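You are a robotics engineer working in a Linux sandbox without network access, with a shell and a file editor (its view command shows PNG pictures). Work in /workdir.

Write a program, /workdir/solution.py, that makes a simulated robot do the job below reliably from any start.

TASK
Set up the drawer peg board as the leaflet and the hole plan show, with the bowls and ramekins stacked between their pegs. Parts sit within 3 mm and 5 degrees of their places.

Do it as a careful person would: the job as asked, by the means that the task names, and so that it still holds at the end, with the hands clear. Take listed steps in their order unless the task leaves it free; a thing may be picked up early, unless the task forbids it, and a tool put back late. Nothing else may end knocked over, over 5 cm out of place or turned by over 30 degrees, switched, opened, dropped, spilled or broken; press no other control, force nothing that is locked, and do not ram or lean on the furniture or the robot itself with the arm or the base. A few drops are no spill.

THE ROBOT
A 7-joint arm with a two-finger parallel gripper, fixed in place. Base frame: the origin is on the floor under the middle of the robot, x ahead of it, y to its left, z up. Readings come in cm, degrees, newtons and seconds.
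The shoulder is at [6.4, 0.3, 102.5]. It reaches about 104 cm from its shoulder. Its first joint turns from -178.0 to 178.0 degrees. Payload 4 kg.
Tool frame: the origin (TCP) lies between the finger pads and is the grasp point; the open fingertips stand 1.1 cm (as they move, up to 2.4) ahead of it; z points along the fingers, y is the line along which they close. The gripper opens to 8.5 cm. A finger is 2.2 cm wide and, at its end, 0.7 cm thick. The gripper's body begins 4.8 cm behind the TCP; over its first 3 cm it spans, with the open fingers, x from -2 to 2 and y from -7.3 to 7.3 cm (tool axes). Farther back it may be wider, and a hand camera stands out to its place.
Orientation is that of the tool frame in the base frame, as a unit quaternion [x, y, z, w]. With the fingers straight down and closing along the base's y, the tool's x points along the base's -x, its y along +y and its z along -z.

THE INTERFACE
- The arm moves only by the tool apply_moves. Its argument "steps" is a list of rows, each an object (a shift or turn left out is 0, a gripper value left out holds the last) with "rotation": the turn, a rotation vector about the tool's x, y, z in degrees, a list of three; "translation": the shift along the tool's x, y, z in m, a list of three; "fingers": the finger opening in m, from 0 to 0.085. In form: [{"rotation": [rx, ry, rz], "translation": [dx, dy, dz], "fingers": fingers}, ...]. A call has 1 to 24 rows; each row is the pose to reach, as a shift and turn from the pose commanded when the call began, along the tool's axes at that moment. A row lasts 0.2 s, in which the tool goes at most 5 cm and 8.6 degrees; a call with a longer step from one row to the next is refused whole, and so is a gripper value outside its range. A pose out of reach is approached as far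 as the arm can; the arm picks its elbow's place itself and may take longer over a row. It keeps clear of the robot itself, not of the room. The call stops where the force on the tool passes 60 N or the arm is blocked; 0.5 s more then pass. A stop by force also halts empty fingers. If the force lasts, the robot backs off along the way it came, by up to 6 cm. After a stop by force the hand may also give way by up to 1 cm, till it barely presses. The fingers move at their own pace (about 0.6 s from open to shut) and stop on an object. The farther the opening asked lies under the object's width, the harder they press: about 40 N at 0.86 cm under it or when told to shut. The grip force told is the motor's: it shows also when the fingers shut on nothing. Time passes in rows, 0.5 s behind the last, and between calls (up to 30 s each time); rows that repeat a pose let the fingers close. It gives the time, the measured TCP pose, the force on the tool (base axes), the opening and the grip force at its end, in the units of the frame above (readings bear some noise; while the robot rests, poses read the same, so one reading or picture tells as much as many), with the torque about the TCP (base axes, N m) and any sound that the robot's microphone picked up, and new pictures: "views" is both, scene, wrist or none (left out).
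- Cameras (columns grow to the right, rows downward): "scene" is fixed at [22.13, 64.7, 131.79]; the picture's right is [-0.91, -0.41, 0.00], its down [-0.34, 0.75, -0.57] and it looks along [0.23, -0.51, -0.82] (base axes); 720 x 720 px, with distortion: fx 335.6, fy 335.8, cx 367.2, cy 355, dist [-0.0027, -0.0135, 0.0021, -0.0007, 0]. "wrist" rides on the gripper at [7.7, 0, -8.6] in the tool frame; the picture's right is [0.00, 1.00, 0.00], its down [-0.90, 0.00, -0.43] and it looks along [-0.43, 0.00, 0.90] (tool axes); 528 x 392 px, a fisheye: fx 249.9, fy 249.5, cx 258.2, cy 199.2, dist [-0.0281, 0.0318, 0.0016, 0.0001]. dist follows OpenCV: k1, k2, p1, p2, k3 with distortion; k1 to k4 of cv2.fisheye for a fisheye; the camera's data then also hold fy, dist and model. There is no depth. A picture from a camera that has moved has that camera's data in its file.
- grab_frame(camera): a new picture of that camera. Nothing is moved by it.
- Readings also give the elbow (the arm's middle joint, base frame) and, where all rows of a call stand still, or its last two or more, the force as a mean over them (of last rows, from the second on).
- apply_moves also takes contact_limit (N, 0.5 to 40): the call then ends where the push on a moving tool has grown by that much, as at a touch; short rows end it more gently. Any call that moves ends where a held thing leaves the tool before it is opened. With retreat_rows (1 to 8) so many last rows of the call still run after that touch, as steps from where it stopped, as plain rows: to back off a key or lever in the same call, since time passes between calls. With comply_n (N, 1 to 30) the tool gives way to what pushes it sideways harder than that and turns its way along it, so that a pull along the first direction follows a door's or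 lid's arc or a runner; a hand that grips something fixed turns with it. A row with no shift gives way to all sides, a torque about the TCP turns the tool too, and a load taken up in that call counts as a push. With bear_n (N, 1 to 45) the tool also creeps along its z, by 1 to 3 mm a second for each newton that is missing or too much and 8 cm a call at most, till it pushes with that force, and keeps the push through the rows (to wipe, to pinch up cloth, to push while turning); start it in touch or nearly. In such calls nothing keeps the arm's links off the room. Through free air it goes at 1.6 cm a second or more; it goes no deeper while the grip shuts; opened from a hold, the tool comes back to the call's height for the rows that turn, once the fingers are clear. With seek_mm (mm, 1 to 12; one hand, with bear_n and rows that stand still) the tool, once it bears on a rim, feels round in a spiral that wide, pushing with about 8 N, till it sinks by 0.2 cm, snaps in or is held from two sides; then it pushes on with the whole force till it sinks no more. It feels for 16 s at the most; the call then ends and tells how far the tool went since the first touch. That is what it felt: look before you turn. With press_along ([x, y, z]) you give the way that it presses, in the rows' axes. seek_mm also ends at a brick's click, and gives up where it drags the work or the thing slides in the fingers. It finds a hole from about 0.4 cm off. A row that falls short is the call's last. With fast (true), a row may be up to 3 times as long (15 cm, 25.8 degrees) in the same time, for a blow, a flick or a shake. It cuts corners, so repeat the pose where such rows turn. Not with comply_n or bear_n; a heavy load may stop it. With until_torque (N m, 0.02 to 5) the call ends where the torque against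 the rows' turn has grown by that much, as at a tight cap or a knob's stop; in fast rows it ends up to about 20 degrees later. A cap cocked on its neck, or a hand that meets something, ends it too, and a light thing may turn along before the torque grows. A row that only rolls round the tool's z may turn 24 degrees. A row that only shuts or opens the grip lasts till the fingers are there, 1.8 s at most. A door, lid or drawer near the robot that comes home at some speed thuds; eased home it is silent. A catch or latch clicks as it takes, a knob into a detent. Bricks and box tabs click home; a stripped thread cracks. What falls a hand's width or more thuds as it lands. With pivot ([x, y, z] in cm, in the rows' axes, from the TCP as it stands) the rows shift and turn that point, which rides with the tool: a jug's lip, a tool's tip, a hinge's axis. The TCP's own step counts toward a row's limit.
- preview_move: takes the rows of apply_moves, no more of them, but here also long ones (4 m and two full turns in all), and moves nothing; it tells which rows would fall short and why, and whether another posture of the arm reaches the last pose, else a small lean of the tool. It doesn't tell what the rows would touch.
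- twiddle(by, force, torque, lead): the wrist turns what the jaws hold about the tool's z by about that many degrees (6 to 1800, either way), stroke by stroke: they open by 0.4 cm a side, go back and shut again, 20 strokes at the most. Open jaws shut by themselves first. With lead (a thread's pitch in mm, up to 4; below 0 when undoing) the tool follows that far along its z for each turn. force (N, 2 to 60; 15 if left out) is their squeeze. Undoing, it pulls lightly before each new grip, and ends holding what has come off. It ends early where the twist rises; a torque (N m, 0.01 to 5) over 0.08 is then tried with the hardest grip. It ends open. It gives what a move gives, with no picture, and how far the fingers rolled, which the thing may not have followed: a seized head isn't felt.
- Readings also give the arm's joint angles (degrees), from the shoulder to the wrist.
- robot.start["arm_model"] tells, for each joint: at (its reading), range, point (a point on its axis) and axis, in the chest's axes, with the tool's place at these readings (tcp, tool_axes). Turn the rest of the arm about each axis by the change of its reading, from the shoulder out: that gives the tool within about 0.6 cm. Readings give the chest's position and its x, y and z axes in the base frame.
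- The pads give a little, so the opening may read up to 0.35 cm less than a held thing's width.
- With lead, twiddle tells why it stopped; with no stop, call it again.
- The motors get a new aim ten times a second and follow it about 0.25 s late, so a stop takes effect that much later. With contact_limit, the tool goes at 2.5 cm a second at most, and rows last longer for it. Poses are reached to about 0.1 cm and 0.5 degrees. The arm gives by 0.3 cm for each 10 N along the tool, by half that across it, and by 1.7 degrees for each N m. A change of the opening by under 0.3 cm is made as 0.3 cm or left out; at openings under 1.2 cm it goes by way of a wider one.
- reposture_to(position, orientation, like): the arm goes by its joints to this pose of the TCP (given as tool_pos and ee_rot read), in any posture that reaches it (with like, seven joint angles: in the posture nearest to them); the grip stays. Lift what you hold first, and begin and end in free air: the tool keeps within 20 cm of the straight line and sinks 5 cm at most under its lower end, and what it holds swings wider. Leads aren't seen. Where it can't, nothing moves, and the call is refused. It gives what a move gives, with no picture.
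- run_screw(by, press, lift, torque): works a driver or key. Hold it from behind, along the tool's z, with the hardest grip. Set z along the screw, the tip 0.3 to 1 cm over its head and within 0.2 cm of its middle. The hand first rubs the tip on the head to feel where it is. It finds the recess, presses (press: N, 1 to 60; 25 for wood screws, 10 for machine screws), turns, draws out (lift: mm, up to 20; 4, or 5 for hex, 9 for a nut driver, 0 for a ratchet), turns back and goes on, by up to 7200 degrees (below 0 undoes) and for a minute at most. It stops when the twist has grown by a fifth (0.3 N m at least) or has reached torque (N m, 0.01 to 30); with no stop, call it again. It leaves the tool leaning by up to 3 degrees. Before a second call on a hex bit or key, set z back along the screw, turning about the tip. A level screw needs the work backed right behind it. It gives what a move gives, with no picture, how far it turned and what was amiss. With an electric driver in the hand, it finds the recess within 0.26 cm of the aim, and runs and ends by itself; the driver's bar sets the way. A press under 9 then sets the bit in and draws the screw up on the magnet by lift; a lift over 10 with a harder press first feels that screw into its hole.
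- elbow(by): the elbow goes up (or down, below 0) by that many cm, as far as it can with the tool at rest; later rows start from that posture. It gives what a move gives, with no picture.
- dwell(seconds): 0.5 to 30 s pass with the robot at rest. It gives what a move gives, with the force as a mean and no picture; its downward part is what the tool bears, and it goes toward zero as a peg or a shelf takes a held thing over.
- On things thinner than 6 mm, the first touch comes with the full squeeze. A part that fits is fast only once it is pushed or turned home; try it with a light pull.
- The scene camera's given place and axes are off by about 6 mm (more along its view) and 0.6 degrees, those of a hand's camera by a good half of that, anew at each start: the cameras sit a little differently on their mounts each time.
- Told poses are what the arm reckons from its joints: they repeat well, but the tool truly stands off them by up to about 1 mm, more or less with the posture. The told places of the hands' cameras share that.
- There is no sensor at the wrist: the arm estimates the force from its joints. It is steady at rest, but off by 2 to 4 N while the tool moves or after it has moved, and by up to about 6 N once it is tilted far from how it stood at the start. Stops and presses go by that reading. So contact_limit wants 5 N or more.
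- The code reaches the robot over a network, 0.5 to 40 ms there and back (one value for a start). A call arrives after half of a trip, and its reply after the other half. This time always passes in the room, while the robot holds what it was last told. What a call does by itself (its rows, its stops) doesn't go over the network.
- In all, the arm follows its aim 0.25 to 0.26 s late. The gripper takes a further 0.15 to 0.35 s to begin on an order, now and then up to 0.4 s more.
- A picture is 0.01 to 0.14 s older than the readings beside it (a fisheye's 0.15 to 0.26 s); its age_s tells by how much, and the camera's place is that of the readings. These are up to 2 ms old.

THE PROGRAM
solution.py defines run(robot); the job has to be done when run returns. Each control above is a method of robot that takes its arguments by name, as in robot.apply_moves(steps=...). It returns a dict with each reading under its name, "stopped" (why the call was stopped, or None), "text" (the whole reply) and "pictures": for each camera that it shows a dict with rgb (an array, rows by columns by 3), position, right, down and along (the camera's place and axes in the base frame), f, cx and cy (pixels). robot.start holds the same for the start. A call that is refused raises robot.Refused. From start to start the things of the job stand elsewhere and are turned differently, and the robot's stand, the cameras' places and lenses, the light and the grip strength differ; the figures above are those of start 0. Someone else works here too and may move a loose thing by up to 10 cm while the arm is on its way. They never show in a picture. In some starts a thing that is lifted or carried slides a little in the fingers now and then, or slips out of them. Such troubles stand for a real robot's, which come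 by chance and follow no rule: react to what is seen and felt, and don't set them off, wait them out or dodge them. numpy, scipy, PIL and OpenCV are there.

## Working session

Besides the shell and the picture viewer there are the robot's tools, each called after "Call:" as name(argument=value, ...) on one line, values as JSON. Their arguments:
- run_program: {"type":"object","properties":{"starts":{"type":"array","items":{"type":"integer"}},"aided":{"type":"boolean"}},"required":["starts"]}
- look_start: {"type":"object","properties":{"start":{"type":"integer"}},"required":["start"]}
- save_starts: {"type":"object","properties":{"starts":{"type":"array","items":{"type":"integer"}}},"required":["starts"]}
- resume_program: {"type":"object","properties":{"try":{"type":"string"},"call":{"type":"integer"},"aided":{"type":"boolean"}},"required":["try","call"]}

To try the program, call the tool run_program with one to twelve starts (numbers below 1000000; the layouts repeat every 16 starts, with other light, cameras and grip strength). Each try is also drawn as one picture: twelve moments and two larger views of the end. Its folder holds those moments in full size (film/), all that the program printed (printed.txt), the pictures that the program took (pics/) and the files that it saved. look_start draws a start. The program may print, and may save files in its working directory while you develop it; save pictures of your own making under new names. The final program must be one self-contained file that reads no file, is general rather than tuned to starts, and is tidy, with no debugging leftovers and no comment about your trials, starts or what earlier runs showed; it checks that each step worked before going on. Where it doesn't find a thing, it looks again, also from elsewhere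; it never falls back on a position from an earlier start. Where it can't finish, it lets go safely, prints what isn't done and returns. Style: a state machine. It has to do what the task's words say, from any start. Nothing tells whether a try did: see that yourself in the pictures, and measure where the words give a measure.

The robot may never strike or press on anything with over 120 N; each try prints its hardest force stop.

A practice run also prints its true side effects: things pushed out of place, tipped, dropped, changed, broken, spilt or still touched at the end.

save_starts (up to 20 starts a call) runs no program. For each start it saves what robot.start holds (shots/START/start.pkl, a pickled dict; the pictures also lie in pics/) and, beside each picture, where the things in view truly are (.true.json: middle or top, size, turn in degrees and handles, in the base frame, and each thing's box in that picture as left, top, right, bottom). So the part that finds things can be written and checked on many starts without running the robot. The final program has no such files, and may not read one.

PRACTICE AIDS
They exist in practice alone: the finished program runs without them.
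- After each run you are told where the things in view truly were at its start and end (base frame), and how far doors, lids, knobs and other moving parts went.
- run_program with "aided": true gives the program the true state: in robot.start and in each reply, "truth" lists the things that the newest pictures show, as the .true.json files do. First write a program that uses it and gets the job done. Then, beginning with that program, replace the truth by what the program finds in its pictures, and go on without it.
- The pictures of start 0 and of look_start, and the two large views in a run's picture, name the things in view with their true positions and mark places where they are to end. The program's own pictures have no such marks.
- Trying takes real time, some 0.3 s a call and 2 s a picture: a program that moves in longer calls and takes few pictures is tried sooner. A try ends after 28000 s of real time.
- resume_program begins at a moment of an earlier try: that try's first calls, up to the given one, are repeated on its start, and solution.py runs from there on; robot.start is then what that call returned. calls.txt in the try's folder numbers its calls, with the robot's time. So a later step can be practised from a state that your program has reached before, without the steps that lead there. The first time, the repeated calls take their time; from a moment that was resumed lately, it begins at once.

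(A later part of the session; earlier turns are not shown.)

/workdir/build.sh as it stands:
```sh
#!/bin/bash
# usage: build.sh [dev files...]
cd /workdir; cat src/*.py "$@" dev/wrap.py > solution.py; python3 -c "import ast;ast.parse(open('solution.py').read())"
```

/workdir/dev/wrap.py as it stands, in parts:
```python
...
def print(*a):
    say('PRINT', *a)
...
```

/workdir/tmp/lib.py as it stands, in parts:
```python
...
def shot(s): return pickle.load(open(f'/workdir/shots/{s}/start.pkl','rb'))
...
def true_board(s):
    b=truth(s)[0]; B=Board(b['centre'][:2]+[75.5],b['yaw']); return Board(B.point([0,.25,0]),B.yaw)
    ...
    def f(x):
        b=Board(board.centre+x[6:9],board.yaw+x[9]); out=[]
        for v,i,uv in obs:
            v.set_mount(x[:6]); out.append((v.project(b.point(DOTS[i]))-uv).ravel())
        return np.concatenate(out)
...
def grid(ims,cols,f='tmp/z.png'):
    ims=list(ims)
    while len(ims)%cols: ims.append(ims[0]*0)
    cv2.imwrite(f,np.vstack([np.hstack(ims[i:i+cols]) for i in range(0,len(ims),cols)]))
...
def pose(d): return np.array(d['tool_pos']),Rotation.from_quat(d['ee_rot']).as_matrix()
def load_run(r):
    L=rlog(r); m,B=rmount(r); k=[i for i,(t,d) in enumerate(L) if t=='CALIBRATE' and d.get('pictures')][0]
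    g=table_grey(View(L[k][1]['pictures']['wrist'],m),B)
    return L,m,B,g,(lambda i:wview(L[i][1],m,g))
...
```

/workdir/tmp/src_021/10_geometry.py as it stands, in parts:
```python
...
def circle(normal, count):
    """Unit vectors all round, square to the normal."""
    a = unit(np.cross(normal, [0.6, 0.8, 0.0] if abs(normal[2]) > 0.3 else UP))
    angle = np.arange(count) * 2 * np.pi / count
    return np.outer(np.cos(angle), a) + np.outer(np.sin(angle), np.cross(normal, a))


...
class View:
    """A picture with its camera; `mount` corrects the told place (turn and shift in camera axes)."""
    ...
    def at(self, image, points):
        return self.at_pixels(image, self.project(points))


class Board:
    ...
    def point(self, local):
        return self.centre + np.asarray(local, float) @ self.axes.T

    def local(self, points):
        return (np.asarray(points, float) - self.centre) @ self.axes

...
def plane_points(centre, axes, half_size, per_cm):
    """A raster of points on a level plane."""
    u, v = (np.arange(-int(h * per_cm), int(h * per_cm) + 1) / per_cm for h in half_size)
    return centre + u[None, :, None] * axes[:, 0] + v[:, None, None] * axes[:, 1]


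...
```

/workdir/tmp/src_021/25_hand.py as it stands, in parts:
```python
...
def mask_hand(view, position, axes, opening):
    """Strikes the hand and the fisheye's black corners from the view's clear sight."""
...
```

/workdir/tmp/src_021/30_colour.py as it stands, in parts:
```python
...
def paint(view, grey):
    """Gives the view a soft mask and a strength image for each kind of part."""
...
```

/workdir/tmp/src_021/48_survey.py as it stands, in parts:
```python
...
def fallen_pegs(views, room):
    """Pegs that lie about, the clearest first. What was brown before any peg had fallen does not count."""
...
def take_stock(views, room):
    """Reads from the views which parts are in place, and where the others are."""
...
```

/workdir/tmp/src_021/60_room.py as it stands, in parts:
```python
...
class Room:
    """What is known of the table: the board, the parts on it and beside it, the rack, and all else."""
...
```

View /workdir/runs/029_start3/film.png

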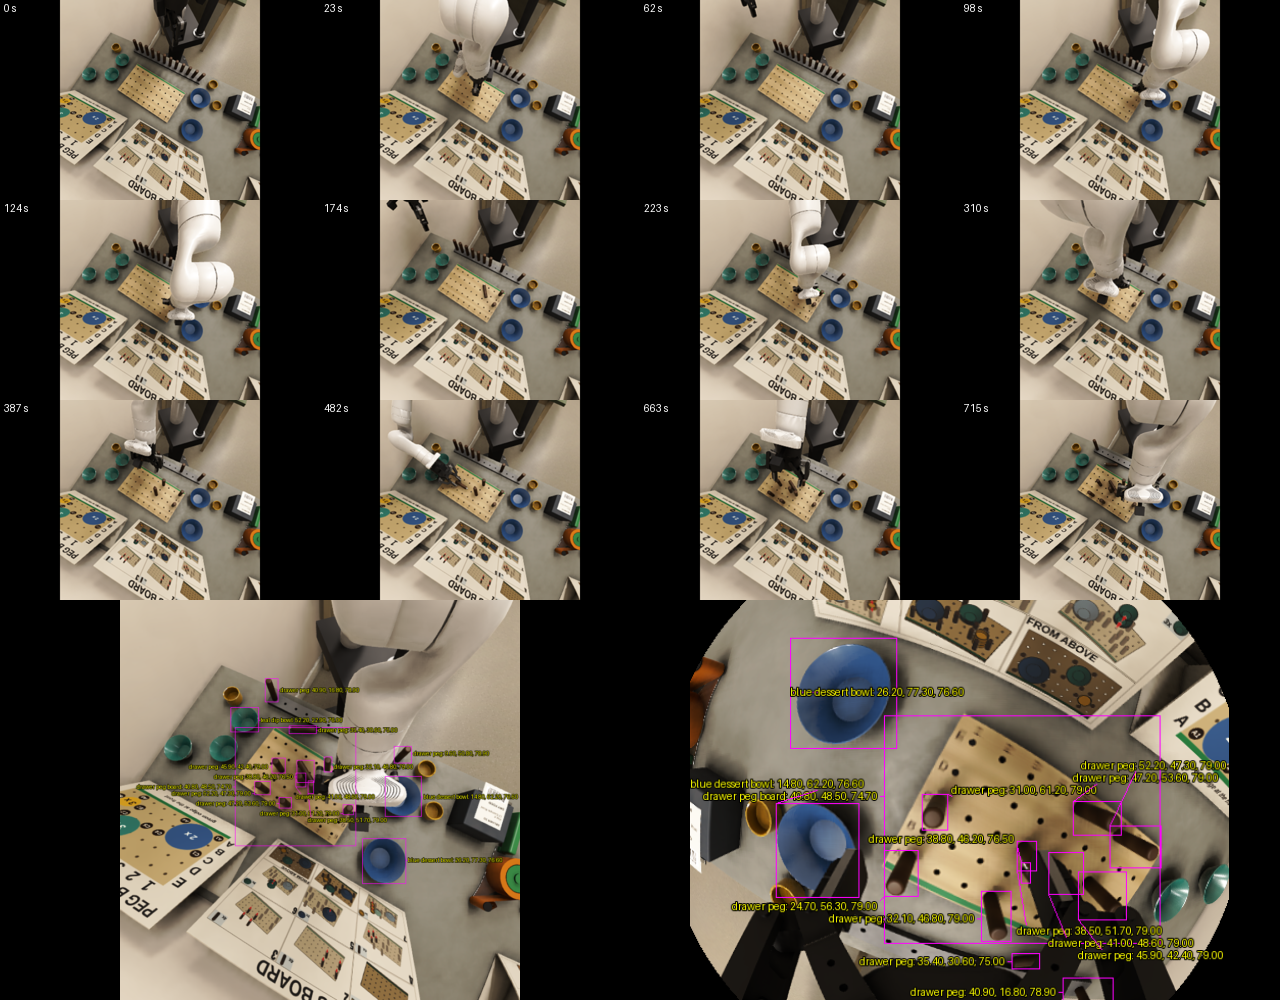

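```bash
cd /workdir && (dmesg 2>/dev/null | tail -5); cat > tmp/t56.py <<'E'
exec(open('tmp/lib.py').read())
import resource
from PIL import Image
L,m,B,g,V=load_run('018_start3')
d=[d for t,d in L if t=='SURVEY' and d.get('pictures')][0]; p,a=pose(d); v=View(d['pictures']['wrist'])
off=(v.told_place-p)@a; rel=a.T@v.told_axes
fs=sorted(glob.glob('runs/029_start3/pics/*_wrist.png'))
def load(f):
    c=json.load(open(f[:-3]+'json')); c['rgb']=np.array(Image.open(f).convert('RGB')); v=View(c,m)
    a=v.told_axes@rel.T; return paint(mask_hand(v,v.told_place-a@off,a,8.5),g)
print([f[-13:-10] for f in fs[:24]],[f[-13:-10] for f in fs[-20:]])
del L
room=Room(B); views=[load(f) for f in fs[-18:]]
t=time.time(); take_stock(views[:12],room); print(time.time()-t,room.seated,len(room.loose),resource.getrusage(0).ru_maxrss/1e3)
def dbg(*a): print(*a)
t=time.time(); r=fallen_pegs(views,room); print(time.time()-t,len(r),resource.getrusage(0).ru_maxrss/1e3)
E
timeout 500 python3 tmp/t56.py | cut -c1-200
```

```text
['000', '003', '006', '007', '009', '010', '012', '013', '015', '017', '020', '021', '024', '025', '027', '029', '031', '033', '035', '036', '039', '042', '050', '052'] ['373', '375', '386', '388', '3
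14.86096477508545 {'C4', 'E7', 'A1', 'C1', 'C7', 'A4', 'C5', 'E5'} 10 530.484
   bar [ 10.33 -15.71  -0.6 ] 89 [0.86 0.8  0.83 0.62] [1.   1.   1.   0.95] False
   bar [-1.19 -4.86 -0.12] 78 [0.31 0.35 0.49 0.48] [0.47 0.47 0.84 0.81] False
   bar [ 0.97 -3.38  1.  ] 87 [0.91 0.75 0.89 0.78] [1. 1. 1. 1.] False
   bar [-34.37  19.78  -0.31] 93 [0.38 0.36 0.39 0.64] [0.12 0.18 0.33 0.41] False
   bar [-23.42  19.35   1.15] 76 [0.33 0.35 0.62 0.48] [0.53 0.75 0.54 0.5 ] False
   bar [-8.93 19.25  0.96] 76 [0.5  0.47 0.47 0.67] [0.75 0.81 0.79 0.83] False
   bar [-34.38  19.78  -0.3 ] 93 [0.38 0.35 0.41 0.61] [0.12 0.18 0.33 0.41] False
   bar [-18.56  21.13   1.22] 78 [0.58 0.56 0.48 0.67] [0.22 0.47 0.32 0.32] False
   bar [-22.35  22.17  -0.48] 81 [0.45 0.35 0.5  0.65] [0.28 0.34 0.34 0.27] False
   bar [-9.3  21.49 -0.45] 83 [0.36 0.48 0.48 0.38] [0.67 0.67 0.7  0.36] False
   bar [-18.81  21.01   1.3 ] 77 [0.38 0.48 0.5  0.47] [0.35 0.5  0.47 0.42] False
   bar [-10.12  22.85  -0.08] 93 [0.24 0.33 0.62 0.33] [0.59 0.59 0.58 0.39] False
   bar [-25.18  18.97  -0.45] 75 [0.53 0.59 0.38 0.62] [0.22 0.47 0.33 0.34] False
   bar [-9.01 19.08  0.25] 79 [0.61 0.64 0.62 0.65] [0.61 0.57 0.62 0.58] False
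   bar [-12.03  20.53   1.09] 87 [0.3  0.48 0.58 0.41] [0.75 0.78 0.81 0.63] False
   bar [-15.87  23.37   1.24] 108 [0.26 0.32 0.5  0.45] [0.5  0.26 0.67 0.71] False
   bar [-7.75 21.86  0.18] 104 [0.5  0.52 0.52 0.39] [0.72 0.75 0.86 0.48] False
   bar [-14.88  23.07   1.87] 71 [0.41 0.29 0.48 0.45] [0.63 0.48 0.68 0.65] False
   bar [-13.41  20.47   1.  ] 84 [0.32 0.41 0.41 0.44] [0.54 0.37 0.67 0.62] False
   bar [-19.69  23.09  -0.4 ] 82 [0.26 0.52 0.32 0.44] [0.34 0.53 0.46 0.5 ] False
   bar [-2.98 -5.84  0.9 ] 79 [0.61 0.44 0.48 0.68] [0.37 0.85 0.88 0.33] False
   bar [-6.26 21.78 -0.45] 97 [0.45 0.62 0.64 0.44] [0.76 0.48 0.77 0.58] False
   bar [-23.51  19.06   1.18] 79 [0.45 0.39 0.64 0.62] [0.42 0.68 0.52 0.49] False
   bar [-11.07  21.3   -0.19] 96 [0.45 0.56 0.45 0.42] [0.42 0.35 0.68 0.46] False
   bar [-15.45  21.84   0.4 ] 84 [0.48 0.48 0.62 0.58] [0.65 0.4  0.23 0.38] False
   bar [-13.67  24.34  -0.78] 94 [0.36 0.45 0.53 0.59] [0.71 0.68 0.66 0.79] False
20.605910778045654 5 530.484
```

```bash
cd /workdir && sed -n 1080,1104p runs/029_start7/log.txt | grep -v "every row" | sed -e "s/(Kind(name='\([a-z ]*\)'[^)]*)/(\1/" | cut -c1-330; grep -o "leant on[^']*'" runs/0*/log.txt | sed 's/up to.*//' | sort | uniq -c; grep "leant" runs/029_start7/log.txt | grep -o "up to [0-9]* N" | sort | uniq -c | sort -k4 -n | tail -3
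```

```text
  [515] apply_ n=5 t=1052.2 p=[49.9, 58.71, 88.91] F=[1.0, 1.2, -0.2] op=3.04 q=[70, 64, 11, 37, 25, 74, 92] PIC  
## CHECK_PEG ('peg', 'E5')
   placed E5 [-0.03 -0.01  0.03] 0.24 [1. 1. 1.] ['truth-mine [-0.07 -0.04  0.06] tilt 0']
## CHOOSE ('peg', 'E5')
## EXAMINE ('peg', 'E7')
  [517] apply_ n=24 t=1058.5 p=[53.04, 34.09, 86.75] F=[-0.7, 0.8, -0.7] op=8.47 q=[50, 36, 20, 97, -18, 30, 12]   
  [518] apply_ n=7 t=1060.4 p=[53.12, 33.44, 86.64] F=[-0.6, 1.8, -1.0] op=8.47 q=[48, 36, 19, 98, -20, 29, 12] PIC  
  [520] apply_ n=8 t=1062.6 p=[58.26, 24.83, 86.67] F=[-0.7, 1.0, -1.1] op=8.47 q=[33, 35, 13, 98, -21, 29, 24] PIC  
   ends [np.float64(2.8635061112317173), np.float64(1.7485497963022103)] [array([0.91, 1.  , 0.91]), array([0.93, 0.7 , 0.93])] [[0.5945039987564087, 0.3599112033843994], [0.03071693703532219, 0.08146922290325165]]
   examined [24.8  -5.33 -0.46] 90 157 0.98 ['truth-mine [-0.12 -0.09  0.04] tilt 90']
## CHOOSE ('peg', 'E7')
## APPROACH ('peg', 'E7')
  [522] apply_ n=7 t=1065.6 p=[59.26, 26.66, 86.92] F=[-0.4, -0.2, -3.7] op=3.4 q=[-3, 44, -22, 90, -27, 38, 80]   
  [523] apply_ n=10 t=1067.2 p=[59.74, 27.88, 87.13] F=[-0.7, -0.2, -3.1] op=3.4 q=[-8, 57, -31, 71, -20, 60, 101] PIC stopped in row 6: the arm was blocked; the commanded pose is now the measured one ['the forearm leant on something, up to 28 N', 'stops so far: 1', 'stopped in row 6: the arm was blocked; the commanded pose is n
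   halted: stopped in row 6: the arm was blocked; the commanded pose is now the measured one
## RECOVER ('peg', 'E7')
  [524] elbow n=0 t=1068.6 p=[59.77, 27.76, 87.12] F=[0.0, 0.9, -4.1] op=3.4 q=[0, 54, -14, 72, -35, 64, 110]   ['out of reach, approached as far as the arm can: row 1', 'the forearm leant on something, up to 9 N', 'stops so far: 1']
  [525] apply_ n=4 t=1069.9 p=[59.79, 27.74, 90.15] F=[-0.7, 0.7, -5.3] op=3.4 q=[0, 51, -14, 71, -34, 67, 108]   ['stops so far: 1']
  [527] apply_ n=5 t=1071.6 p=[45.62, 30.56, 98.06] F=[-0.5, -0.5, -2.3] op=3.4 q=[31, 23, 8, 95, -28, 57, 66]   ['stops so far: 1']
  [528] apply_ n=6 t=1073.4 p=[31.36, 33.46, 105.91] F=[-0.6, 1.0, -0.8] op=3.4 q=[81, 17, 39, 87, -11, 80, 12]   ['stops so far: 1']
  [529] repost n=0 t=1075.8 p=[31.4, 33.49, 105.87] F=[-1.4, 0.7, -1.1] op=3.4 q=[52, 16, 0, 86, 0, 79, 0]   ['stops so far: 1']
     53 runs/012_start5/log.txt:leant on something, 
    308 runs/029_start7/log.txt:leant on something, 
      1 up to 61 N
      1 up to 64 N
      1 up to 79 N
```

```bash
cd /workdir && ls shots | tr '\n' ' ' | cut -c1-300; cat > tmp/t57.py <<'E'
exec(open('tmp/lib.py').read())
ims=[]
for s in range(112,128):
    d=shot(s); v=View(d['pictures']['scene']); B=true_board(s)
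    pts=plane_points(B.point([0,-10,-1.5]),B.axes,(75,55),2.4)[::-1]
    im,seen=v.at(v.rgb,pts); im=(255*(im/max(60,np.percentile(im,98))).clip(0,1)**0.8*seen[...,None]).astype(np.uint8)[...,::-1].copy()
    def px(l): return int((l[0]+75)*2.4),int((45-l[1])*2.4)
    for u in (-60,-50,-40,40,50,60): cv2.line(im,px((u,-40)),px((u,20)),(0,0,255),1)
    cv2.circle(im,px(B.local([6.4,0.3,0])),4,(0,255,0),-1); cv2.putText(im,str(s%16),(3,15),0,0.5,(0,255,255),1)
    ims.append(im)
grid(ims,4)
E
python3 tmp/t57.py
```

```text
0 1 10 100 101 102 103 104 105 106 107 108 109 11 110 111 112 113 114 115 116 117 118 119 12 120 121 122 123 124 125 126 127 128 129 13 130 131 132 133 134 135 136 137 138 139 14 140 141 142 143 144 145 146 147 148 149 15 150 151 152 153 154 155 156 157 158 159 2 3 4 5 6 7 8 9 
```

View /workdir/tmp/z.png

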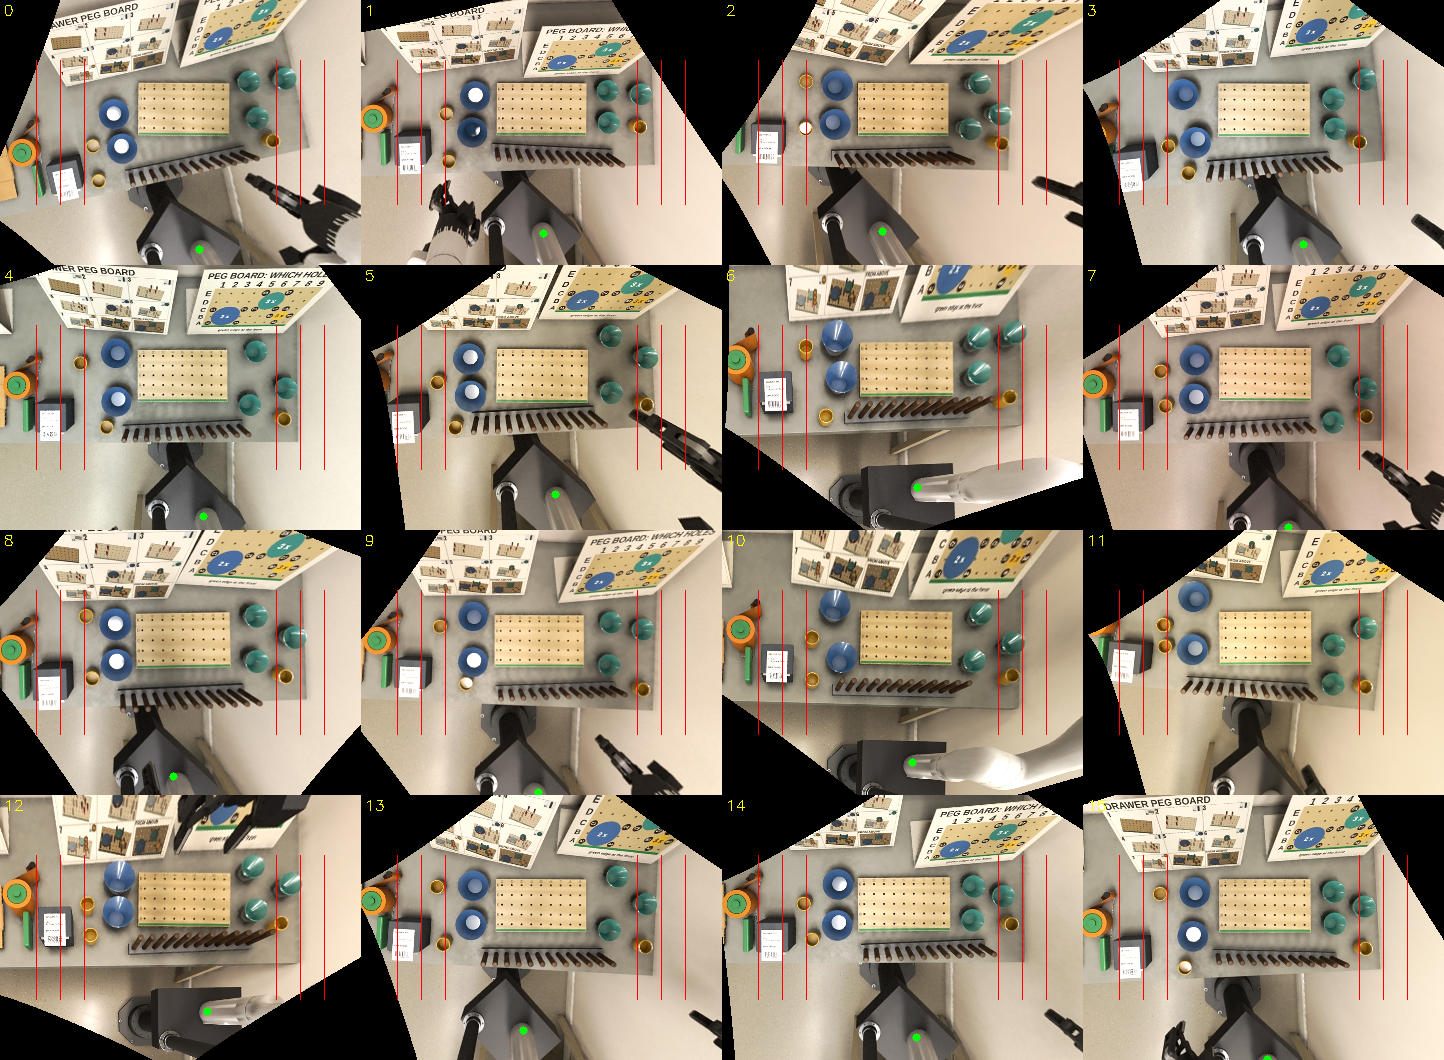

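```bash
cd /workdir && ./build.sh && wc -l src/* dev/* && ls runs | tail -30 && cat tmp/ed.py && df -h . | tail -1
```

```text
   178 src/10_geometry.py
   117 src/20_board.py
    54 src/25_hand.py
    46 src/30_colour.py
   195 src/35_parts.py
    69 src/40_find.py
    24 src/45_stereo.py
   132 src/48_survey.py
   133 src/50_arm.py
   121 src/60_room.py
   242 src/70_plan.py
   628 src/80_job.py
    40 dev/base.py
    39 dev/drop.py
    30 dev/e1.py
    56 dev/e2.py
    46 dev/e3.py
    93 dev/e4.py
    75 dev/e5.py
    82 dev/e6.py
    12 dev/e7.py
    20 dev/e8.py
     8 dev/e9.py
    38 dev/head.py
    47 dev/wrap.py
  2525 total
018_start14
018_start15
018_start2
018_start3
018_start5
018_start6
018_start8
019_start2
020_start2
021_start208
021_start209
021_start210
021_start212
021_start215
021_start217
021_start219
021_start223
022_start210
023_start2
024_start2
025_start210
026_start2
027_start210
028_start2
029_start0
029_start11
029_start14
029_start3
029_start5
029_start7
def sub(p,old,new):
    p='/workdir/src/'+p; s=open(p).read(); assert s.count(old)==1,(p,old,s.count(old)); open(p,'w').write(s.replace(old,new))
def between(p,a,b,new):
    p='/workdir/src/'+p; s=open(p).read(); i=s.index(a); k=s.index(b,i) if b else len(s); open(p,'w').write(s[:i]+new+s[k:])
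/dev/vda        252G   12G   70G  14% /
```

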